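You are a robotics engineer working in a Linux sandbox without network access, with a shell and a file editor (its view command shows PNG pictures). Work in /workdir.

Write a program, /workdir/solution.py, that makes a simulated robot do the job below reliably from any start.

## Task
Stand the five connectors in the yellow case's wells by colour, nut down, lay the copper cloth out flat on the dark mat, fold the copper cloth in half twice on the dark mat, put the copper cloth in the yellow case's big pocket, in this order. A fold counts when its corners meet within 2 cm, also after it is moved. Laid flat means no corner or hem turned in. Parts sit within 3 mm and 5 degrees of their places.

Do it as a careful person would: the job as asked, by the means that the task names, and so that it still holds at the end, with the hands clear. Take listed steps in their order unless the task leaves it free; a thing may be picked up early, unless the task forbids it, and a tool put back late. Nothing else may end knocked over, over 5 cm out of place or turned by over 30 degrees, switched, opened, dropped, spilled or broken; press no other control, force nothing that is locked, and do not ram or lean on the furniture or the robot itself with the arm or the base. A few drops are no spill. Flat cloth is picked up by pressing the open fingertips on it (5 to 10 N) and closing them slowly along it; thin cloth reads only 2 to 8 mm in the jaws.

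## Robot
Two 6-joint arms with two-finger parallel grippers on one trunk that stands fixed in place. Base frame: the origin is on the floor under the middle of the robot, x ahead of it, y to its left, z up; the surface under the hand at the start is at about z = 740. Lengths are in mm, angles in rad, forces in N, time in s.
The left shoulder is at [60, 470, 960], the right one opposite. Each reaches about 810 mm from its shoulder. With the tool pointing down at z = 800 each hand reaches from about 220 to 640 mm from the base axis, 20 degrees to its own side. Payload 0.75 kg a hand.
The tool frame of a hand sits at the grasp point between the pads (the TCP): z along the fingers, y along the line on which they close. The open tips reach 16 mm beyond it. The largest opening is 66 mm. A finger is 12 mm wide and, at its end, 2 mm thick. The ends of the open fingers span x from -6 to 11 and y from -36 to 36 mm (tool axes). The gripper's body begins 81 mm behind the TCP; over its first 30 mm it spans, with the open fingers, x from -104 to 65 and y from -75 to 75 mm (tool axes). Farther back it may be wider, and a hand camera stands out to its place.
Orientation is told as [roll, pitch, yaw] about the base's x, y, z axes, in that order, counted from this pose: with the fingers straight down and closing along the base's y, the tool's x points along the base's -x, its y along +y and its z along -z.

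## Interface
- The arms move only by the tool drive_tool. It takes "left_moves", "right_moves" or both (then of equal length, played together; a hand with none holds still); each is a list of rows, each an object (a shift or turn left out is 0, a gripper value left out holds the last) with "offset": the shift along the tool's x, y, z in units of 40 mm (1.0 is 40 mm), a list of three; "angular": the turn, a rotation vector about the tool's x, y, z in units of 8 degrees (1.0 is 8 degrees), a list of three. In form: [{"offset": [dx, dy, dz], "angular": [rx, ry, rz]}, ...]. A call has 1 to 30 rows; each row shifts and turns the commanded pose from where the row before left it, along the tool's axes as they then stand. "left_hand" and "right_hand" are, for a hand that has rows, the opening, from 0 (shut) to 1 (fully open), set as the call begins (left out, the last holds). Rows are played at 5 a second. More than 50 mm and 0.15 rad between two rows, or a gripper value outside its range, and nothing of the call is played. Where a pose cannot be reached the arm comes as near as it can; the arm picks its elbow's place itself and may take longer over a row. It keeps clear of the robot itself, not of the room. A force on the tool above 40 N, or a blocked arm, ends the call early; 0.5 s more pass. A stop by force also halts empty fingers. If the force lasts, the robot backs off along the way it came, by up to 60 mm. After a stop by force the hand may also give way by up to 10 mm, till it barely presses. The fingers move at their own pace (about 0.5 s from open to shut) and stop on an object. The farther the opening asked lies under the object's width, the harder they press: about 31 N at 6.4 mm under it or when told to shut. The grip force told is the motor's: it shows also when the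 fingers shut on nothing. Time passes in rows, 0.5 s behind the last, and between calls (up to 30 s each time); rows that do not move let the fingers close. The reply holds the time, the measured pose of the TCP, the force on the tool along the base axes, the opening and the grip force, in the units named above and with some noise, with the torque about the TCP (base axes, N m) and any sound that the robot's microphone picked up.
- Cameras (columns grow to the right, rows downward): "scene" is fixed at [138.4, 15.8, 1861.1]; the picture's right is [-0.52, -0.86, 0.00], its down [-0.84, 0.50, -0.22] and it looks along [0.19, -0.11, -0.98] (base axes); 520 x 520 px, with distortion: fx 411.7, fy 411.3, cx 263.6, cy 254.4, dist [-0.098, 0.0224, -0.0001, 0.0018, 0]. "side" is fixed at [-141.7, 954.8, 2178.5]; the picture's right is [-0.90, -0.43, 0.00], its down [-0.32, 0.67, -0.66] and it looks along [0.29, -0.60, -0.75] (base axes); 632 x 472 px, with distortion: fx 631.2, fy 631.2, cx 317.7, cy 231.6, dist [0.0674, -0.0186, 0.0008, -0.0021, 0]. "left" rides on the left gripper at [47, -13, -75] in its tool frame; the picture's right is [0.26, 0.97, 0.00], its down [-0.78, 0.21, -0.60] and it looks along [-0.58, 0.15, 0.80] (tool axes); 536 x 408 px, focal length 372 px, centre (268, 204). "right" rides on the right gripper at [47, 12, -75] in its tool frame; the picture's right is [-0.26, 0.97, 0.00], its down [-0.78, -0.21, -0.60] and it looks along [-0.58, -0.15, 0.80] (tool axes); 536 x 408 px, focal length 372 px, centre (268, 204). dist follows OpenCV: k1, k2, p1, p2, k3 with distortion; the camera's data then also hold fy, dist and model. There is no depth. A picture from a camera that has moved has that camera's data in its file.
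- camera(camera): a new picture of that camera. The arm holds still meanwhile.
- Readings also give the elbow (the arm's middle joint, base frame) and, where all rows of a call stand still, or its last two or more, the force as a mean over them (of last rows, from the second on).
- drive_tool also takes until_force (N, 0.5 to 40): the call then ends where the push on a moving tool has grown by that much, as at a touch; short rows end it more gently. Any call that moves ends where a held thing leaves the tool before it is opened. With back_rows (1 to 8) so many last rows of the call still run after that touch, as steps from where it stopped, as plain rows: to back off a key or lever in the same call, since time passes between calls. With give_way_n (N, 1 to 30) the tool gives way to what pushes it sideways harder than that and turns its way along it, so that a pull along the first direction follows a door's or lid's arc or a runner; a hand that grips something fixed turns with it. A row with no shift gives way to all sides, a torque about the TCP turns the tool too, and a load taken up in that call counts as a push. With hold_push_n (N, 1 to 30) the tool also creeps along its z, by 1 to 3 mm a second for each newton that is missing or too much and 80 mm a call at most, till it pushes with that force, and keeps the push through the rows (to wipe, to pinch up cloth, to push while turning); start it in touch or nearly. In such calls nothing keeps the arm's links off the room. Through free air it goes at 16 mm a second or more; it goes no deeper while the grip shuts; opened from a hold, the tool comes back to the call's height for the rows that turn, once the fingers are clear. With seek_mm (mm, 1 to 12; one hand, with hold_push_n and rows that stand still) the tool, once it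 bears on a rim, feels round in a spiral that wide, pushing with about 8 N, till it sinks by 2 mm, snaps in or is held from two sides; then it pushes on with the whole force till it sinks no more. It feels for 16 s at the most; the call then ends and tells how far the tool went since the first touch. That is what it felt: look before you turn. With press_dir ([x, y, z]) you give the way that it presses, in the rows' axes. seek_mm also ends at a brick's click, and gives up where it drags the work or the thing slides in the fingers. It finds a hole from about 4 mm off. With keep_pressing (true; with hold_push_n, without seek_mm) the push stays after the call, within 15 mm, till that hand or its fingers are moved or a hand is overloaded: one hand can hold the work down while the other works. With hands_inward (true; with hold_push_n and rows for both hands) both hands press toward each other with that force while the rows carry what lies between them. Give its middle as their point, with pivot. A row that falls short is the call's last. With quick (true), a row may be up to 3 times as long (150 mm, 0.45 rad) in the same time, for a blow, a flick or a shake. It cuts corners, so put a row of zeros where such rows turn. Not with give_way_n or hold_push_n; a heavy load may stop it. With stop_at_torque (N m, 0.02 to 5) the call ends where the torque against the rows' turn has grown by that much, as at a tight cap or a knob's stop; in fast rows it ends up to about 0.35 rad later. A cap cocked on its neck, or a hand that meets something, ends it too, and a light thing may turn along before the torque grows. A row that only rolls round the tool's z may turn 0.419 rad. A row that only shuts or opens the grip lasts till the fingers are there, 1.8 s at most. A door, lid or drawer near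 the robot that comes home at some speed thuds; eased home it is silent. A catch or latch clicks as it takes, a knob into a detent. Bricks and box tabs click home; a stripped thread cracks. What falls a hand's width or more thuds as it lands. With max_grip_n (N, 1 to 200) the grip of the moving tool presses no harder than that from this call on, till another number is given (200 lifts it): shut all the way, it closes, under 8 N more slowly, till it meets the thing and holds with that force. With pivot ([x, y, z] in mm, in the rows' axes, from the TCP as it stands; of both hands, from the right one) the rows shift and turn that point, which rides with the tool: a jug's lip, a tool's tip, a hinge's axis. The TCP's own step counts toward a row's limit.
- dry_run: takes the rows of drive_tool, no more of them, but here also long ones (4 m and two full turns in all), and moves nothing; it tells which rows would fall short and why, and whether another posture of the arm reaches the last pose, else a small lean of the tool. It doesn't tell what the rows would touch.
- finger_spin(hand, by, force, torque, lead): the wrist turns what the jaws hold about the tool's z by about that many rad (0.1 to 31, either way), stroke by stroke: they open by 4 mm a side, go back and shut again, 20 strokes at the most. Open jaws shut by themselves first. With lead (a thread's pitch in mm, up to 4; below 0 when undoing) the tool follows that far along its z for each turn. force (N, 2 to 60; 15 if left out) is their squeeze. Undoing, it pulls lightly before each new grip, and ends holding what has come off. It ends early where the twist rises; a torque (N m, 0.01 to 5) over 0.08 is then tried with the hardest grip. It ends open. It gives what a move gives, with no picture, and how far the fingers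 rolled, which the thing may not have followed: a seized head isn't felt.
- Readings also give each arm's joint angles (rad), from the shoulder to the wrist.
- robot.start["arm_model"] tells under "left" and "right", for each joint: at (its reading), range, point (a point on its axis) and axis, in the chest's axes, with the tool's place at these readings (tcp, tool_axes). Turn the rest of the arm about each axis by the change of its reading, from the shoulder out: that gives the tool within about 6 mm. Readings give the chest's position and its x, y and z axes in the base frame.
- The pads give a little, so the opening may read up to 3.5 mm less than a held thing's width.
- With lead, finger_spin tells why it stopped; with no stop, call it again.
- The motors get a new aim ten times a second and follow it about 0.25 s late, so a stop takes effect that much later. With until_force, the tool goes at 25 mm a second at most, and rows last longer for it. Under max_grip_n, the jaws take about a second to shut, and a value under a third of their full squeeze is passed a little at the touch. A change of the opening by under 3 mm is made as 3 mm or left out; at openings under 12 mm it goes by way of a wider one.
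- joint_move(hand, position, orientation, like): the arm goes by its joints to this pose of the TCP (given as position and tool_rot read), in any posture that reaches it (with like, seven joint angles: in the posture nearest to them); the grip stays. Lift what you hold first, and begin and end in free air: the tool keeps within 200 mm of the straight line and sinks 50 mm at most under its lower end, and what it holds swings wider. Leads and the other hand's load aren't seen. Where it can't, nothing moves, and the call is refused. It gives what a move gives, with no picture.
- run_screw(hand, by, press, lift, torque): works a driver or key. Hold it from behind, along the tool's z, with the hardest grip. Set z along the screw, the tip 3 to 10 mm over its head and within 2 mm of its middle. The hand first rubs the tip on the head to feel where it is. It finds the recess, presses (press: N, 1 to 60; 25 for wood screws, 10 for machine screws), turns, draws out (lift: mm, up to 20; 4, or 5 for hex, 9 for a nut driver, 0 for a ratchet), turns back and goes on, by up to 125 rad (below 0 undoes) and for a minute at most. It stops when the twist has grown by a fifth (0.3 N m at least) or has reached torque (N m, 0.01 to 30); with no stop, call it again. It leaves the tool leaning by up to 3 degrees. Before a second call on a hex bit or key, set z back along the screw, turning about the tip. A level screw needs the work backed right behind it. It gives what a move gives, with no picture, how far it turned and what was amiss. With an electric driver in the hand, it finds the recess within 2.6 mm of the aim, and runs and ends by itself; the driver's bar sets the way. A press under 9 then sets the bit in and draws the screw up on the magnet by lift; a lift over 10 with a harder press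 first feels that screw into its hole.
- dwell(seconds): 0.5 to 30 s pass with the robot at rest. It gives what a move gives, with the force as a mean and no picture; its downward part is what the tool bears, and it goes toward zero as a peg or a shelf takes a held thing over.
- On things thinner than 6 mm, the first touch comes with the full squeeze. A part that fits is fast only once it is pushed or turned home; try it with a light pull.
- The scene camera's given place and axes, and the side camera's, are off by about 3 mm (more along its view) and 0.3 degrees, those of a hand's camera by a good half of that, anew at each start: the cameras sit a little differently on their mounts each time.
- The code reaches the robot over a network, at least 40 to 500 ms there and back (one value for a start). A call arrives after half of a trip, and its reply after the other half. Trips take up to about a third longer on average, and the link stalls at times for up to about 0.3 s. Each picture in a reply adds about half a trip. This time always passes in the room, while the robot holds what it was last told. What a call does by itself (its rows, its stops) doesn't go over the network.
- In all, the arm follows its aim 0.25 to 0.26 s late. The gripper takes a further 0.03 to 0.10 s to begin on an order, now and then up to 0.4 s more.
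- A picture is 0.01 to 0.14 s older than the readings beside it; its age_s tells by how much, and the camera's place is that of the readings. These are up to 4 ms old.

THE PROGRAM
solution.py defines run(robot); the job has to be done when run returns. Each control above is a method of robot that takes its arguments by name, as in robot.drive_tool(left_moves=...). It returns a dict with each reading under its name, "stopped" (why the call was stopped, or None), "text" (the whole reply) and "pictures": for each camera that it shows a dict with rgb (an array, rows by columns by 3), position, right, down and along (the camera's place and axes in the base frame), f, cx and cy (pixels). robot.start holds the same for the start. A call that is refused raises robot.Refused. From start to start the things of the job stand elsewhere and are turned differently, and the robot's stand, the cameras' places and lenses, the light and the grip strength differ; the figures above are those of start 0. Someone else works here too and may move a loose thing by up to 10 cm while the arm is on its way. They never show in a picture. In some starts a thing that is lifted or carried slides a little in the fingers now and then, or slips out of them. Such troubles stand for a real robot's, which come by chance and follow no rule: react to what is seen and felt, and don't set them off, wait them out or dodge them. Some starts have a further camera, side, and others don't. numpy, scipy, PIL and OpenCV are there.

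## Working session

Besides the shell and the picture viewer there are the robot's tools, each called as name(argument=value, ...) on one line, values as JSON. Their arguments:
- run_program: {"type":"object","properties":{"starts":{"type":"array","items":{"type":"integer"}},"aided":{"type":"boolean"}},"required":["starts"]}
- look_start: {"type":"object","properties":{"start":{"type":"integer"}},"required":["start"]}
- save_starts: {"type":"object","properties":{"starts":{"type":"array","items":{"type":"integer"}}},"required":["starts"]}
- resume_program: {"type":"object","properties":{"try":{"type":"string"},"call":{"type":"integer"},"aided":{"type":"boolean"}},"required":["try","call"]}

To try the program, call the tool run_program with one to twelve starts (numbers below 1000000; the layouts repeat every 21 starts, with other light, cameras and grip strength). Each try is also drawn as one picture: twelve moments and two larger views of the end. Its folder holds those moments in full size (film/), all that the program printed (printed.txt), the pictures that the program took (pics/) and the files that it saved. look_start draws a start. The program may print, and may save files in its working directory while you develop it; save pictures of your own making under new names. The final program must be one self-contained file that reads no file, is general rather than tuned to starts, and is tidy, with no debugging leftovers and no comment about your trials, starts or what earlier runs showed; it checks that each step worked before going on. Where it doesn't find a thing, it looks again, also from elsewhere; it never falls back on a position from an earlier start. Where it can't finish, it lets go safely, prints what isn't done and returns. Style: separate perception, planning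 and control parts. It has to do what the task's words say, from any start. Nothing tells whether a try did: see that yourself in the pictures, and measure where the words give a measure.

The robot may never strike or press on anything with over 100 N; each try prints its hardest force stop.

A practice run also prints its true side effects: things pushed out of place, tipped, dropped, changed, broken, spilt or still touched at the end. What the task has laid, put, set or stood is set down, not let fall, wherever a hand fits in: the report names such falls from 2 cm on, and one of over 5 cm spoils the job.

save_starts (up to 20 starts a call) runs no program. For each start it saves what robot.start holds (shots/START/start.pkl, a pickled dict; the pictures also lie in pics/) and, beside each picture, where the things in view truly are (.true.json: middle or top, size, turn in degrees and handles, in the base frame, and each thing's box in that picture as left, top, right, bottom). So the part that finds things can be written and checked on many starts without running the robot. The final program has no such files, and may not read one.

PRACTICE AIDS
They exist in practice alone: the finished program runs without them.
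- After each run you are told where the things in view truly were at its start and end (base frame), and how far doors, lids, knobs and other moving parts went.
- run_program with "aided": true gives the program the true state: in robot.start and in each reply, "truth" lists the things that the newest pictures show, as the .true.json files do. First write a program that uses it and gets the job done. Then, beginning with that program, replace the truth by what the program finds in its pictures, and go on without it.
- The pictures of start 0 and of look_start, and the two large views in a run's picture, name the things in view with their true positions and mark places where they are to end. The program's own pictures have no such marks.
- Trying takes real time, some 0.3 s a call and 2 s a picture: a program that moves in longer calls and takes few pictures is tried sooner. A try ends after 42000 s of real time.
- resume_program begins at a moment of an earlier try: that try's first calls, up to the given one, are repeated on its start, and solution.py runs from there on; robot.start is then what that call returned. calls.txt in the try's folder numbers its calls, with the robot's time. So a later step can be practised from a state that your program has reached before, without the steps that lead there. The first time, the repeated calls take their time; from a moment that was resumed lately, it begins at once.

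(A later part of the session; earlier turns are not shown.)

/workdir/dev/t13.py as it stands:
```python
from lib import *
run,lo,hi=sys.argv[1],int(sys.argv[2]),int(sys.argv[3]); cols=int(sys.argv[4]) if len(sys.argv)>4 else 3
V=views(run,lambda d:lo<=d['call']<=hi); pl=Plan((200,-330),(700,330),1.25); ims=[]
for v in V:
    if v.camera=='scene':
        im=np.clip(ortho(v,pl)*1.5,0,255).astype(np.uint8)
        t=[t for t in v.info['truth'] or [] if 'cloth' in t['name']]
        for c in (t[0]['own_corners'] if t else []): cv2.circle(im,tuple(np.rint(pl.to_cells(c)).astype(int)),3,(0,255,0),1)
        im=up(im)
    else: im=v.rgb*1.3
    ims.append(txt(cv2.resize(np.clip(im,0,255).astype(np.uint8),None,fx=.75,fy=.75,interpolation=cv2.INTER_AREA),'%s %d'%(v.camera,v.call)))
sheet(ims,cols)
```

```bash
cd /workdir; ls; ls src dev; wc -l src/*.py; cat dev/e12.py; cat dev/res.sh; cat dev/build.py; cat dev/harness.py; cat dev/c3.py
```

```text
dev
mont.py
pics
runs
shots
solution.py
src
start0
sum.py
sum.txt
dev:
base0.py
build.py
c2.py
c3.py
common.py
e1.py
e10.py
e11.py
e12.py
e2.py
e3.py
e4.py
e5.py
e6.py
e7.py
e8.py
e9.py
fits.pkl
harness.py
lib.py
res.sh
t1.py
t10.py
t11.py
t12.py
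t13.py
t14.py
t15.py
t16.py
t17.py
t2.py
t3.py
t4.py
t5.py
t6.py
t7.py
t8.py
t9.py
tile.py
u.py
vis0.py

src:
10_geometry.py
20_vision.py
30_connectors.py
35_cloth.py
40_planning.py
50_control.py
60_survey.py
70_seating.py
80_cloth.py
  239 src/10_geometry.py
  396 src/20_vision.py
  172 src/30_connectors.py
  149 src/35_cloth.py
   58 src/40_planning.py
  145 src/50_control.py
   80 src/60_survey.py
  188 src/70_seating.py
  267 src/80_cloth.py
 1694 total
def report(S,tag):
    shape=S.shape(); tell(S.job,tag); F=shape.frame()
    print('   share %.3f'%shape.share,F.round().tolist(),side_lengths(F).round(),[(d.xy.round().tolist(),round(heading(d.outward)/DEG),round(d.flaw,1)) for d in shape.dents(4)]); return shape
def experiment(job):
    global DEBUG
    rig=job.rig; S=Spreading(job); S.touch={'left':4.,'right':.5}; shape=report(S,'start')
    for k in range(3):
        D=shape.dents(7)
        if not D: break
        S.brush(D[0],shape); shape=report(S,'brushed')
    F=Folding(job); F.touch=S.touch; DEBUG=False
    F.fold_once(shape); [rig.look(h) for h in HANDS]; shape=report(S,'fold1')
    F.fold_again(shape); rig.look('right'); shape=report(S,'fold2')
#!/bin/bash
# res.sh lo cols
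date; cd /workdir/runs; R=$(ls -t | head -1); echo $R; cat $R/log.txt | grep -v "text: \['stopped"; cd ../dev; python3 t13.py $R $1 9999 ${2:-4}
import sys,glob,pickle,base64,zlib
# build.py a.py,b.py [run call]...
src=''.join(open(f).read() for f in sorted(glob.glob('/workdir/src/*.py')))
if len(sys.argv)>1:
    st={}
    for run,c in zip(sys.argv[2::2],sys.argv[3::2]):
        st[run,int(c)]=base64.b64encode(zlib.compress(pickle.load(open(f'/workdir/runs/{run}/log.pkl','rb'))['check'][int(c)])).decode()
    src+=open('/workdir/dev/harness.py').read()+f'\nSTATES={st!r}\n'+''.join(open(f).read() for f in sys.argv[1].split(','))
compile(src,'solution.py','exec')
open('/workdir/solution.py','w').write(src)


# ---- development harness
import pickle, base64, zlib, traceback
np.set_printoptions(suppress=True, precision=2, linewidth=200)
import builtins, io
OUT = []
def print(*a):
    f = io.StringIO(); builtins.print(*a, file=f); OUT.append(f.getvalue())
VIEWS = []; NCALL = [0]; CHECK = {}
_call, _look = Rig.call, Rig.look
def call(self, control, **a):
    r = _call(self, control, **a); NCALL[0] += 1
    if r.get("stopped"): print("  [%d] stopped:" % NCALL[0], r["stopped"])
    odd = [l for l in r.get("text", "").split("\n") if l != "taken" and not any(l.startswith(k) for k in ("clock", "left_", "right_", "chest", "left joints allow", "right joints allow"))]
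    if odd: print("  [%d] text:" % NCALL[0], odd)
    snapshot(); return r
def look(self, camera):
    v = _look(self, camera)
    VIEWS.append(dict(call=NCALL[0], camera=camera, frame=v.frame, tool=v.tool, joints=v.joints, tone=v.tone, gap=getattr(v, 'gap', None), truth=self.readings.get("truth"),
                      poses={h: self.pose(h) for h in HANDS}, gaps={h: self.gap(h) for h in HANDS}))
    return v
Rig.call, Rig.look = call, look
JOB = [None]; FROM = [None]
def snapshot():
    j = JOB[0]
    if j is None: return
    r = j.rig
    CHECK[NCALL[0]] = pickle.dumps(dict(job={k: v for k, v in j.__dict__.items() if isinstance(v, (np.ndarray, int, float, str, bool, tuple, type(None)))},
        rig={k: v for k, v in r.__dict__.items() if k not in ("robot", "arms", "aims")}, errors={h: r.arms[h].errors for h in HANDS}))
def cloth_truth(j):
    for t in j.rig.readings.get("truth") or []:
        if t["name"] == "copper cloth": return t
def tell(j, tag=""):
    t = cloth_truth(j)
    print("[%d] %s" % (NCALL[0], tag), "t=%.0f" % j.rig.readings["clock"], "gaps", j.rig.gap("left"), j.rig.gap("right"),
          t and (np.array(t["own_corners"]).astype(int).tolist(), t["lies_open"], t["top_z"]))
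class _Start:
    def __init__(s, r): s.start = r
def run(robot):
    if STATES:
        sts = [(k, pickle.loads(zlib.decompress(base64.b64decode(v)))) for k, v in STATES.items()]
        key, st = min(sts, key=lambda s: abs(s[1]["rig"]["readings"]["clock"] - robot.start["clock"]) + 50 * np.abs(np.subtract(s[1]["rig"]["readings"]["left_joint angles"], robot.start["left_joint angles"])).sum())
        STATE_CALL = key[1]; FROM[0] = key; print("resumed", key, st["rig"]["readings"]["clock"], robot.start["clock"])
        job = Job(_Start(st["rig"]["readings"])); job.rig.robot = robot
        job.__dict__.update(st["job"]); job.rig.__dict__.update(st["rig"]); NCALL[0] = STATE_CALL
        for h in HANDS: job.rig.arms[h].errors = st["errors"][h]
    else:
        job = Job(robot)
    JOB[0] = job
    try:
        experiment(job)
    except Exception:
        builtins.print('EXCEPTION')
        print("".join(l for l in traceback.format_exc().splitlines(True) if "^^" not in l and "~~" not in l)[-600:])
    finally:
        pickle.dump(dict(views=VIEWS, check=CHECK), open("log.pkl", "wb"))
        open("log.txt", "w").write("".join(OUT))
def corners(job):
    T={t['name']:t for t in job.rig.readings['truth']}
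    return np.array(T['copper cloth']['own_corners'])[:,:2]+job.mat[:2]-np.array(T['dark mat'].get('centre',T['dark mat'].get('top')))[:2]
def show(job,tag):
    job.park(*HANDS); v=job.rig.look('scene'); tell(job,tag); return v
def peek(job,tag,*cams):
    for c in cams: job.rig.look(c)
    job.rig.look('scene'); tell(job,tag)
```

```bash
cd /workdir; cat src/80_cloth.py; cat src/35_cloth.py
```

```text
DEBUG = False
class Handling:
    """Takes, carries and lays the cloth."""

    # Pinches, one after another till one holds: opening, depth inside the edge, push.
    PINCHES = [(38, 11, 8), (46, 17, 10), (56, 22, 12)]
    LEAST_GAP = 0.9

    def __init__(self, job):
        self.job, self.rig, self.arms = job, job.rig, job.rig.arms
        self.yaws = {}
        self.touch = dict.fromkeys(HANDS, 2.0)

    def shape(self):
        self.job.park(*HANDS)
        shape = Shape.seen_in(self.rig.look("scene"))
        if shape is None:
            raise Setback("the cloth is not to be seen")
        return shape

    def floor(self, xy):
        return support_z(xy, self.job.mat, self.job.case)

    def holds(self, hand):
        return self.LEAST_GAP < self.rig.gap(hand) < 20

    def tips(self, hand):
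        return moved(self.rig.tool(hand), TIP * UP)

    def move(self, stations, **options):
        """Leads the hands through stations (hand: pose)."""
        stopped = self.rig.glide({hand: [station[hand] for station in stations] for hand in stations[0]}, **options)
        if stopped and stopped != OUT_OF_REACH:
            raise Setback(stopped)

    def pinch_poses(self, spots, depth):
        poses = {hand: pinch_pose(self.arms[hand], tip, self.floor(tip.xy) + self.touch[hand], depth, 1.5 * DEG)
                 for hand, tip in spots.items()}
        if any(p is None for p in poses.values()):
            raise Setback("a corner is out of reach")
        return poses

    def hover(self, poses, gap):
        """Brings the hands to 55 mm above these poses."""
        over = {hand: self.arms[hand].reaching(p[:2], 880, p[3], p[4:]) for hand, p in poses.items()}
        near = all(norm(self.rig.pose(hand)[:2] - p[:2]) < 60 for hand, p in poses.items())
        self.move([over] * (not near) + [{hand: raised(p, 55) for hand, p in poses.items()}],
                  pace=45, gaps=dict.fromkeys(poses, gap), rest=1, max_grip_n=25)

    def take(self, spots, first=0):
        """Pinches a tip with each hand: the outer finger pushes it in, and it stands up between the pads."""
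        rig, spots = self.rig, dict(spots)
        waiting = list(spots)
        for gap, depth, push in self.PINCHES[first:]:
            self.hover(self.pinch_poses({hand: spots[hand] for hand in waiting}, depth), FULL_GAP)
            for hand in waiting:
                seen = tip_near(rig.look(hand), spots[hand], self.floor(spots[hand].xy) + 2)
                print("   tip", hand, spots[hand].xy, seen and seen.xy - spots[hand].xy)
                if seen is None:
                    raise Setback("a corner is not where it was")
                spots[hand] = seen
            poses = self.pinch_poses({hand: spots[hand] for hand in waiting}, depth)
            rig.descend(poses, [36, 22, 10], gaps=dict.fromkeys(waiting, gap))
            if DEBUG: [rig.look(h) for h in waiting]; print("   before", [(rig.pose(h) - poses[h])[:3] for h in waiting])
            rig.still(waiting, 5, hold_push_n=push)
            if DEBUG: [rig.look(h) for h in waiting]
            print("   pressed", [(rig.pose(h) - poses[h])[:3] for h in waiting])
            for hand in waiting:
                self.touch[hand] += 0.6 * np.clip(rig.pose(hand)[2] - poses[hand][2], -4, 4)
            rig.still(waiting, 5, gaps=dict.fromkeys(waiting, 0), hold_push_n=push)
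            print("   pinch", [(hand, (rig.pose(hand) - poses[hand])[:3], "yaw %.0f lean %.0f" % (poses[hand][3] / DEG, norm(poses[hand][4:]) / DEG), rig.gap(hand)) for hand in waiting])
            if DEBUG: [rig.look(h) for h in waiting]
            self.yaws.update({hand: poses[hand][3] for hand in waiting})
            self.blade = depth + gap / 2
            waiting = [hand for hand in waiting if not self.holds(hand)]
            if not waiting:
                return spots
            self.rig.glide({hand: [raised(poses[hand], 25)] for hand in waiting}, pace=15)
        raise Setback("the fingers get no hold on the cloth")

    def station(self, places, height, turns, leans=None):
        """Poses with the fingertips that high over the mat, each hand turned from its yaw at the pinch."""
        poses = {}
        for hand, xy in places.items():
            arm = self.arms[hand]
            yaw = np.clip(self.yaws[hand] + turns[hand], arm.bearing(xy) - 1.5, arm.bearing(xy) + 1.5)
            poses[hand] = arm.reaching(xy, MAT_Z + self.touch[hand] + height, yaw, leans[hand] if leans else (0.0, 0.0))
        return poses

    def lift_off(self, hands):
        return {hand: raised(self.rig.pose(hand), 30) for hand in hands}

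    def let_go(self, places, turns, outwards, height=3.0, sweep=45.0):
        """Sets the held tips down, opens, and strokes them outward with the inner fingers."""
        leans = {hand: -0.3 * outward for hand, outward in outwards.items()}
        self.rig.descend(self.station(places, height, turns, leans), [8, 0])
        beyond = {hand: xy + sweep * outwards[hand] for hand, xy in places.items()}
        self.move([self.station(beyond, height + 1, turns)], pace=9, gaps=dict.fromkeys(places, 36))
        self.move([self.station(beyond, 55, turns)], pace=15)

    def across(self, hand, xy, direction):
        """The yaw at which the fingers close along that direction."""
        bearing = self.arms[hand].bearing(xy)
        return bearing + wrap(heading(direction) + np.pi / 2 - bearing, np.pi)

    def turn_to(self, hand, tip, outward):
        """The turn that points the finger which was outside the tip along outward."""
        outer = left_of(way(self.yaws[hand]))
        outer = outer * np.sign(outer @ tip.outward)
        return wrap(heading(outward) - heading(outer))


class Spreading(Handling):
    """Lays the cloth out flat, by way of a roll with a corner at each end and a triangle."""

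    def drag_out(self, shape):
        """Hangs the cloth from one tip and draws it out: the far corner comes to lie at the other end."""
        options = [(tip.flaw + 8 * pinch_cost(self.arms[hand], tip) + 6 * (hand == "right") + 0.06 * tip.xy[0], hand, tip)
                   for tip in shape.tips()[:5] for hand in HANDS]
        _, hand, tip = min(options, key=lambda option: option[0])
        mat = self.job.mat[:2]
        tail, along = ((400, mat[1] + 300), (0, -1)) if hand == "left" else (mat + (130, -150), (-0.6, 0.8))
        tail, along = np.array(tail), np.array(along, float)
        tip = self.take({hand: tip})[hand]
        turns = {hand: self.turn_to(hand, tip, along)}
        self.move([self.lift_off([hand]), self.station({hand: shape.middle}, 250, {hand: turns[hand] / 2}),
                   self.station({hand: tail}, 475, turns)], pace=28, rest=4)
        print("   hung"); self.rig.look("scene"); self.rig.look("right" if hand == "left" else "left")
        self.move([self.station({hand: tail + run * along}, height, turns)
                   for run, height in ((45, 410), (230, 225), (415, 45))], pace=24)
        self.let_go({hand: tail + 455 * along}, turns, {hand: along})

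    def stretch_diagonal(self, spots):
        """Lifts two opposite corners and lays the cloth as a triangle that points to the robot."""
        spots = self.take(spots)
        outwards = {"left": np.array([0.0, 1.0]), "right": np.array([0.0, -1.0])}
        turns = {hand: self.turn_to(hand, spots[hand], outwards[hand]) for hand in HANDS}
        y = self.job.mat[1] + 45

        def places(x, half=211):
            return {hand: np.array([x, y]) + half * outwards[hand] for hand in HANDS}

        self.move([self.lift_off(HANDS), self.station(places(350, 200), 180, turns),
                   self.station(places(310), 265, turns)], pace=24, rest=4)
        print("   hung"); self.rig.look("scene")
        self.move([self.station(places(335), 200, turns), self.station(places(510), 35, turns)], pace=20)
        self.let_go(places(545), turns, outwards)

    def peel(self, apex):
        """Pushes the upper layer back from the triangle's tip, so that the lower one lies bare."""
        hand = min(HANDS, key=lambda hand: norm(apex.xy - self.arms[hand].shoulder[:2]))
        arm, start = self.arms[hand], apex.xy - 50 * apex.outward
        yaw = arm.bearing(start) + wrap(heading(apex.outward) + np.pi / 2 - arm.bearing(start), np.pi)
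        first, last = (arm.reaching(start - run * apex.outward, MAT_Z + 3, yaw, -0.3 * apex.outward) for run in (0, 55))
        self.hover({hand: first}, 0)
        self.rig.descend({hand: first}, [25, 10])
        self.rig.still([hand], 4, hold_push_n=3)
        self.rig.glide({hand: [last]}, pace=12, hold_push_n=3)
        self.rig.glide({hand: [raised(last, 60)]}, pace=20)

    def lay_by_edge(self, spots, shape):
        """Lifts two neighbouring corners and lays the cloth on the mat, drawing it toward the robot."""
        spots = self.take(spots)
        edge = spots["left"].xy - spots["right"].xy
        flips = left_of(edge) @ (shape.middle - spots["right"].xy) > 0
        outwards = {"left": unit([-1, 1]), "right": unit([-1, -1])}
        swing = wrap(np.pi / 2 - heading(edge))
        turns = {hand: swing + flips * 0.9 * side for hand, side in zip(HANDS, (-1, 1))}
        near, y = self.job.cloth_place() - (CLOTH_SIDE / 2 - 14, 0)

        def places(run, half=143):
            return {hand: np.array([near + run, y + side * half]) for hand, side in zip(HANDS, (1, -1))}

        half_way = {hand: (spots[hand].xy + xy) / 2 for hand, xy in places(200, 135).items()}
        self.move([self.lift_off(HANDS), self.station(half_way, 170, {hand: swing / 2 for hand in HANDS}),
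                   self.station(places(230, 140), 320, turns), self.station(places(320), 345, turns)], pace=25, rest=3)
        self.move([self.station(places(run), height, turns) for run, height in
                   ((260, 270), (170, 215), (60, 215), (20, 345), (330, 345))], pace=25, rest=4)
        print("   hung", flips); self.rig.look("scene")
        self.move([self.station(places(run), height, turns) for run, height in ((295, 290), (150, 135), (35, 30))], pace=20)
        self.let_go(places(0), turns, outwards)

    def brush(self, dent, shape):
        """One hand holds the cloth down; the other passes outward just above it and turns a flap back."""
        hand, other = HANDS if dent.xy[1] > shape.middle[1] else HANDS[::-1]
        yaw = self.across(hand, dent.xy, dent.outward)

        def over(run):
            return self.arms[hand].reaching(dent.xy + run * dent.outward, MAT_Z + self.touch[hand] + 2, yaw, 0.3 * dent.outward)

        spot = shape.middle - 70 * unit(dent.xy - shape.middle) + (0, -25 if hand == "left" else 25)
        pin = self.arms[other].reaching(spot, MAT_Z + self.touch[other], self.arms[other].bearing(spot))
        runs = np.arange(-dent.flaw - 35, dent.flaw + 25, 18)
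        self.hover({hand: over(runs[0]), other: pin}, 0)
        self.rig.descend({hand: over(runs[0]), other: pin}, [25, 12])
        self.rig.still([other], 4, hold_push_n=4, keep_pressing=True)
        self.rig.descend({hand: over(runs[0])}, [4, 0])
        for run in runs[1:]:
            self.rig.descend({hand: over(run)}, [0])
            print("   brush", round(run), (self.rig.pose(hand) - over(run))[:3], self.rig.force(hand))
        self.move([{hand: raised(over(runs[-1]), 55), other: raised(pin, 55)}], pace=15)

    def step(self, shape):
        ends = shape.ends()
        length = norm(ends[0].xy - ends[1].xy)
        chord = left_of(unit(ends[0].xy - ends[1].xy))
        apex = max((shape.farthest(side * chord) for side in (-1, 1)), key=lambda tip: abs((tip.xy - ends[0].xy) @ chord))
        height = abs((apex.xy - ends[0].xy) @ chord)
        print("STEP share %.2f length %.0f height %.0f" % (shape.share, length, height), [(t.xy.round(), round(t.angle / DEG), round(t.flaw, 1)) for t in shape.tips()[:5]])
        if shape.share > 0.68:
            corners = shape.corners()
            options = [(share_out(self.arms, pair), pair[0].flaw + pair[1].flaw) for pair in zip(corners, corners[1:] + corners[:1])]
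            (_, spots), _ = min(options, key=lambda option: 8 * option[0][0] + option[1])
            self.lay_by_edge(spots, shape)
        elif length > 380 and height > 170:
            apex.outward = chord * np.sign((apex.xy - ends[0].xy) @ chord)
            self.peel(apex)
            shape = self.shape()
            apex = shape.farthest(apex.outward)
            options = [(share_out(self.arms, (apex, end)), end.flaw) for end in shape.ends()]
            (_, spots), _ = min(options, key=lambda option: 8 * option[0][0] + option[1])
            self.lay_by_edge(spots, shape)
        elif length > 380:
            self.stretch_diagonal(share_out(self.arms, ends)[1])
        else:
            self.drag_out(shape)

    def drop_hold(self):
        """Lowers whatever the hands still hold to the mat, and opens them."""
        for hand in HANDS:
            if self.holds(hand):
                xy = self.tips(hand)[:2]
                xy = xy + np.clip(self.job.mat[:2] - xy, -100, 100) * (self.tips(hand)[2] > 800)
                self.rig.glide({hand: [self.arms[hand].reaching(xy, MAT_Z + 30, self.rig.pose(hand)[3])]}, pace=20)
            self.rig.still([hand], 2, gaps={hand: 40})


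class Folding(Handling):
    """Folds the flat cloth twice and puts it into the pocket."""

    def carry_over(self, spots, targets, turns):
        """Lays the pinched tips on the targets. The way is a low roof, so the part that lies still stays."""
        starts = {hand: self.tips(hand)[:2] for hand in spots}
        ends = {hand: tip.xy - self.blade * tip.outward for hand, tip in targets.items()}
        span = np.mean([norm(ends[hand] - starts[hand]) for hand in spots])

        def station(share, rise):
            return self.station({hand: starts[hand] + share * (ends[hand] - starts[hand]) for hand in spots},
                                rise * span + 4, {hand: turns[hand] * min(1.0, 1.2 * share) for hand in spots})

        self.move([station(0.03, 0.05), station(0.25, 0.27), station(0.5, 0.45), station(0.75, 0.3), station(0.95, 0.09)], pace=16)
        if DEBUG: [self.rig.look(h) for h in spots]; self.rig.look("scene"); tell(self.job, "over")
        self.let_go(ends, turns, {hand: tip.outward for hand, tip in targets.items()}, height=6.0)

    def fold_once(self, shape):
        near_right, far_right, far_left, near_left = corner_tips(shape.frame())
        spots = self.take({"left": far_left, "right": far_right})
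        self.carry_over(spots, {"left": near_left, "right": near_right}, {"left": -0.9, "right": 0.9})

    def fold_again(self, shape, inset=60):
        near_right, far_right, far_left, near_left = shape.frame()
        spot, target = (Tip(near + inset * unit(far - near), side * left_of(far - near))
                        for near, far, side in ((near_right, far_right, -1), (near_left, far_left, 1)))
        self.take({"right": spot}, 1)
        self.carry_over({"right": spot}, {"right": target}, {"right": wrap(heading(-target.outward) - heading(spot.outward))})


# ======================================================================================
# Perception: the cloth
# ======================================================================================

TABLE = Plan((150, -660), (740, 640), 1.5)


class Tip:
    """A pointed place on the cloth's outline. flaw is how far it is from a flat, square corner (mm)."""

    def __init__(self, xy, outward, angle=np.pi / 2, flaw=0.0):
        self.xy, self.outward, self.angle, self.flaw = np.asarray(xy, float), unit(outward), angle, flaw


def copper_map(view, plan, z):
    """Where the picture shows copper cloth on that plane."""
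    pixels = view.project(at_height(plan.xy, z))
    chroma = view.sample(view.chroma, pixels)
    redness = chroma[..., 0] - 0.45 * chroma[..., 1]
    seen = view.shows(pixels, none_of(DARK, RED, YELLOW))
    slate = ndimage.maximum_filter(view.labels == SLATE, 7)
    mask = seen & (redness > np.where(view.pick(slate, pixels, False), 0.14, 0.17))
    return cv2.morphologyEx(mask.astype(np.uint8), cv2.MORPH_OPEN, np.ones((3, 3)))


class Shape:
    """The cloth's outline from above, as points STEP mm apart, anticlockwise."""

    STEP = 2.0

    def __init__(self, contour):
        if cv2.contourArea(contour.astype(np.float32), True) < 0:
            contour = contour[::-1]
        contour = ndimage.gaussian_filter1d(contour, 1.2, axis=0, mode="wrap")
        closed = np.vstack([contour, contour[:1]])
        run = np.r_[0, np.cumsum(norm(np.diff(closed, axis=0)))]
        stations = np.arange(0, run[-1], self.STEP)
        self.points = np.stack([np.interp(stations, run, closed[:, k]) for k in (0, 1)], 1)
        moments = cv2.moments(self.points.astype(np.float32))
        self.share = moments["m00"] / CLOTH_SIDE ** 2
        self.middle = np.array([moments["m10"], moments["m01"]]) / moments["m00"]

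    @staticmethod
    def seen_in(view):
        """The largest patch of cloth on the table, or None."""
        contours, _ = cv2.findContours(copper_map(view, TABLE, MAT_Z + 2), cv2.RETR_EXTERNAL, cv2.CHAIN_APPROX_NONE)
        largest = max(contours, key=cv2.contourArea, default=None)
        if largest is None or cv2.contourArea(largest) * TABLE.cell ** 2 < 0.05 * CLOTH_SIDE ** 2:
            return None
        return Shape(TABLE.to_xy(largest[:, 0]))

    def stretch(self, index, first, last):
        """The points from first to last mm along the outline from a point."""
        steps = np.arange(round(first / self.STEP), round(last / self.STEP) + 1)
        return self.points[(index + steps) % len(self.points)]

    def tip_at(self, index, leg=40):
        legs = [self.stretch(index, -leg, -8)[::-1], self.stretch(index, 8, leg)]
        ways = [unit(part[-4:].mean(0) - part[:4].mean(0)) for part in legs]
        bends = [np.abs((part - part.mean(0)) @ left_of(along)).max() for part, along in zip(legs, ways)]
        angle = wrap(heading(ways[0]) - heading(ways[1]) - np.pi) + np.pi
        normals = left_of(np.array(ways))
        point = self.points[index]
        offsets = [(part.mean(0) - point) @ normal for part, normal in zip(legs, normals)]
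        blunt = norm(np.linalg.lstsq(normals, offsets, rcond=0.1)[0])
        flaw = sum(bends) + max(0.0, blunt - 3) + 20 * abs(angle - np.pi / 2)
        outward = unit(point - self.stretch(index, -24, 24).mean(0))
        return Tip(point + 2.5 * outward, outward, angle, flaw)

    def tips(self):
        """All pointed places, the most like a corner first."""
        before, after = (np.roll(self.points, k, 0) for k in (8, -8))
        bulge = ((self.points - before) * -left_of(unit(after - before))).sum(1)
        peaks = (bulge == ndimage.maximum_filter1d(bulge, 15, mode="wrap")) & (bulge > 4)
        return sorted((self.tip_at(index) for index in np.flatnonzero(peaks)), key=lambda tip: tip.flaw)

    def farthest(self, direction):
        return self.tip_at(int((self.points @ direction).argmax()))

    def ends(self):
        """The two tips that lie farthest apart."""
        apart = norm(self.points[:, None] - self.points[None])
        return [self.tip_at(index) for index in np.unravel_index(apart.argmax(), apart.shape)]

    def box(self):
        """The corners of the tightest rectangle round it, anticlockwise."""
        corners = cv2.boxPoints(cv2.minAreaRect(self.points.astype(np.float32))).astype(float)
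        return corners[np.argsort(heading((corners - corners.mean(0)).T))]

    def corners(self):
        """The tips toward the rectangle's corners."""
        box = self.box()
        return [self.farthest(unit(box[k] - box[k - 1]) + unit(box[k] - box[k - 3])) for k in range(4)]

    def frame(self):
        """Where the outer lines of its four sides meet, anticlockwise from the near right."""
        box = self.box()
        normals, offsets = [], []
        for a, b in zip(np.roll(box, 1, 0), box):
            along = unit(b - a)
            run, depth = (self.points - a) @ along, (self.points - a) @ left_of(along)
            near = (depth < 45) & (np.abs(run / norm(b - a) - 0.5) < 0.38)
            run, depth, line = run[near], depth[near], np.zeros(2)
            for slack in (20, 10, 5, 3, 3) * int(near.sum() > 10):
                miss = depth - np.polyval(line, run)
                line = np.polyfit(run, depth, 1, w=1 / np.hypot(1, np.maximum(miss, -0.3 * miss) * 2 / slack))
            normals.append(left_of(along) - line[0] * along)
            offsets.append(normals[-1] @ a + line[1])
        return np.array([np.linalg.solve([normals[k], normals[k - 3]], [offsets[k], offsets[k - 3]]) for k in range(4)])

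    def beyond(self, xy):
        """How far a point lies outside the outline (below 0: inside)."""
        return -cv2.pointPolygonTest(self.points.astype(np.float32), (float(xy[0]), float(xy[1])), True)

    def dents(self, least):
        """Places where the outline falls short of its frame by more than that, the deepest first."""
        corners = self.frame()
        border = np.vstack([np.linspace(a, b, 40, endpoint=False) for a, b in zip(corners, np.roll(corners, -1, 0))])
        depths = np.array([self.beyond(xy) for xy in border])
        dents = []
        for k in np.argsort(-depths):
            if depths[k] > least and all(norm(border[k] - dent.xy) > 65 for dent in dents):
                inner = self.points[norm(self.points - border[k]) < depths[k] + 2].mean(0)
                dents.append(Tip(inner, border[k] - inner, flaw=depths[k]))
        return dents


def corner_tips(corners):
    """The tips of a four-sided frame."""
    return [Tip(corners[k], unit(corners[k] - corners[k - 1]) + unit(corners[k] - corners[k - 3])) for k in range(4)]


def side_lengths(corners):
    return norm(np.roll(corners, -1, 0) - corners)


def tip_near(view, tip, z):
    """The tip as a hand's camera shows it from close by; None if it isn't there."""
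    plan = Plan(tip.xy - 45, tip.xy + 45, 0.75)
    offsets = plan.xy[copper_map(view, plan, z) > 0] - tip.xy
    along, across = offsets @ tip.outward, offsets @ left_of(tip.outward)
    near = (np.abs(across) < 16) & (along > -30)
    if near.sum() < 40:
        return None
    reach = along[near] - 0.15 * np.abs(across[near])
    offset = offsets[near][reach > reach.max() - 0.8].mean(0)
    return Tip(tip.xy + offset, tip.outward, tip.angle, tip.flaw) if norm(offset) < 20 else None
```

resume_program(try="029_start10", call=186, aided=true)

```text
start 10: the program ran to its end; ended at 536 s after 82 calls; force stops 0; side effects: none; picture: runs/030_start10/film.png
truly, at the start (base frame, mm): red attenuator middle [260.0, -393.0, 768.0], turned -94.0 degrees; orange attenuator middle [312.0, -530.0, 768.0], turned 177.0 degrees; blue attenuator middle [239.0, -267.0, 768.0], turned -89.0 degrees; white finned load middle [295.0, -594.0, 769.0], turned 68.0 degrees; green stub aerial middle [258.0, -348.0, 780.0], turned -85.0 degrees; copper cloth middle [457.0, 287.0, 759.0], its own corners [[514.0, 366.0, 754.0], [463.0, 298.0, 741.0], [391.0, 175.0, 743.0], [511.0, 325.0, 747.0]], 21% lying open; dark mat top [430.0, -30.0, 742.0], turned -90.0 degrees; yellow case's big pocket top [465.0, -375.0, 744.0], turned -90.0 degrees; yellow case middle [435.0, -375.0, 757.0], turned -90.0 degrees
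truly, at the end (base frame, mm): red attenuator middle [260.0, -393.0, 768.0], turned -94.0 degrees; orange attenuator middle [312.0, -530.0, 768.0], turned 177.0 degrees; blue attenuator middle [239.0, -267.0, 768.0], turned -89.0 degrees; white finned load middle [295.0, -594.0, 769.0], turned 68.0 degrees; green stub aerial middle [258.0, -348.0, 780.0], turned -85.0 degrees; copper cloth middle [387.0, 121.0, 752.0], its own corners [[333.0, 172.0, 743.0], [346.0, 204.0, 765.0], [330.0, 216.0, 750.0], [343.0, 207.0, 741.0]], 26% lying open; dark mat top [430.0, -30.0, 742.0], turned -90.0 degrees; yellow case's big pocket top [465.0, -375.0, 744.0], turned -90.0 degrees
```

```bash
cd /workdir/dev; ./res.sh 0 4
```

```text
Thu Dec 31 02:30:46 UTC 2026
030_start10
resumed ('029_start10', 186) 386.1 386.1
[187] start t=386 gaps 0.0 0.0 ([[294, 148, 743], [292, -159, 756], [596, -192, 743], [611, 117, 763]], 1.0, 763.0)
   share 1.035 [[274.0, -169.0], [597.0, -190.0], [623.0, 140.0], [294.0, 153.0]] [324. 331. 329. 322.] [([288.0, -162.0], -156, np.float64(15.8)), ([614.0, 128.0], 50, np.float64(14.4)), ([594.0, -186.0], -62, np.float64(4.3))]
   brush -33 [ 7.9   2.73 -1.3 ] [3.6 2.9 2.7]
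   brush -15 [-1.46 -0.11 -1.19] [3.1 2.4 2.7]
   brush 3 [ 0.1  0.3 -1.1] [2.7 2.  1.3]
   brush 21 [-1.58 -0.39 -1.13] [3.2 1.7 0.3]
   brush 39 [-1.42 -0.39 -1.33] [ 1.3  1.8 -1.3]
[201] brushed t=413 gaps 0.0 0.0 ([[294, 138, 743], [268, -162, 758], [575, -194, 743], [608, 107, 763]], 0.94, 763.0)
   share 0.973 [[270.0, -163.0], [573.0, -192.0], [621.0, 136.0], [299.0, 146.0]] [305. 331. 322. 311.] [([609.0, 122.0], 49, np.float64(18.5)), ([289.0, -17.0], 173, np.float64(5.8)), ([300.0, 142.0], 102, np.float64(4.2))]
   brush -35 [ -8.8  -11.16   1.23] [-7.4  2.8  7.7]
   brush -17 [-2.13 -6.99  1.35] [-6.  -1.3  5.1]
   brush 1 [-3.27 -7.61  1.43] [-2.6 -4.1  6.7]
   brush 19 [ -7.56 -11.51   1.72] [-6.6 -2.5  5.3]
   brush 37 [-1.79 -5.48  1.38] [-5.7 -4.1 11.4]
[215] brushed t=439 gaps 0.0 0.0 ([[319, 156, 743], [297, -144, 758], [603, -162, 743], [632, 142, 763]], 0.93, 763.0)
   share 0.955 [[294.0, -145.0], [601.0, -158.0], [641.0, 163.0], [323.0, 160.0]] [308. 324. 318. 306.] [([632.0, 156.0], 38, np.float64(11.1)), ([299.0, -140.0], -136, np.float64(6.2)), ([319.0, 68.0], 176, np.float64(5.0))]
   brush -28 [ -4.92 -12.5    0.72] [-0.9 -2.8  5.4]
   brush -10 [-4.32 -9.17  1.  ] [-1.8 -2.9  6. ]
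   brush 8 [ 6.3  16.62 -1.76] [-1.8  0.9  1. ]
   brush 26 [ 2.32  3.2  -0.06] [ 1.3 -0.3 -0.2]
[228] brushed t=463 gaps 0.0 0.0 ([[332, 171, 743], [298, -138, 758], [611, -156, 743], [639, 135, 762]], 0.93, 762.0)
   share 0.960 [[295.0, -144.0], [608.0, -154.0], [643.0, 159.0], [339.0, 178.0]] [313. 315. 305. 325.] [([302.0, -137.0], -135, np.float64(9.6)), ([636.0, 153.0], 39, np.float64(9.3))]
   tip left [643.37 159.38] [ -5.04 -18.32]
   tip right [ 608.41 -154.07] [3.   1.88]
   pressed [array([ 2.47, -2.55,  5.49]), array([4.15, 3.4 , 1.47])]
   pinch [('left', array([  1.89, -12.47,   5.47]), 'yaw -50 lean 22', 2.3), ('right', array([ 1.51, 10.89,  2.14]), 'yaw 41 lean 12', 0.0)]
   tip right [ 611.41 -152.19] [-10.12  -1.38]
   pressed [array([6.05, 4.67, 0.08])]
   pinch [('right', array([ 3.88, 14.53,  0.44]), 'yaw 41 lean 9', 2.3)]
[253] fold1 t=507 gaps 36.3 36.1 ([[334, 172, 743], [301, -141, 753], [299, -129, 761], [324, 164, 743]], 0.5, 761.0)
   share 0.515 [[287.0, -140.0], [452.0, -147.0], [481.0, 171.0], [315.0, 188.0]] [165. 320. 167. 329.] [([303.0, -134.0], -160, np.float64(17.1)), ([327.0, 176.0], 134, np.float64(16.8))]
   tip right [ 346.76 -142.44] [-0.46  0.71]
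   pressed [array([ 0.21,  1.35, -1.13])]
   pinch [('right', array([-0.12, 10.11, -0.39]), 'yaw -2 lean 2', 4.6)]
[268] fold2 t=536 gaps 36.3 36.5 ([[333, 172, 743], [346, 204, 765], [330, 216, 750], [343, 207, 741]], 0.26, 794.0)
   share 0.259 [[290.0, 37.0], [459.0, 47.0], [484.0, 177.0], [322.0, 243.0]] [170. 133. 175. 208.] [([322.0, 48.0], -161, np.float64(34.0)), ([333.0, 217.0], 114, np.float64(27.1)), ([453.0, 58.0], -60, np.float64(12.6))]
```

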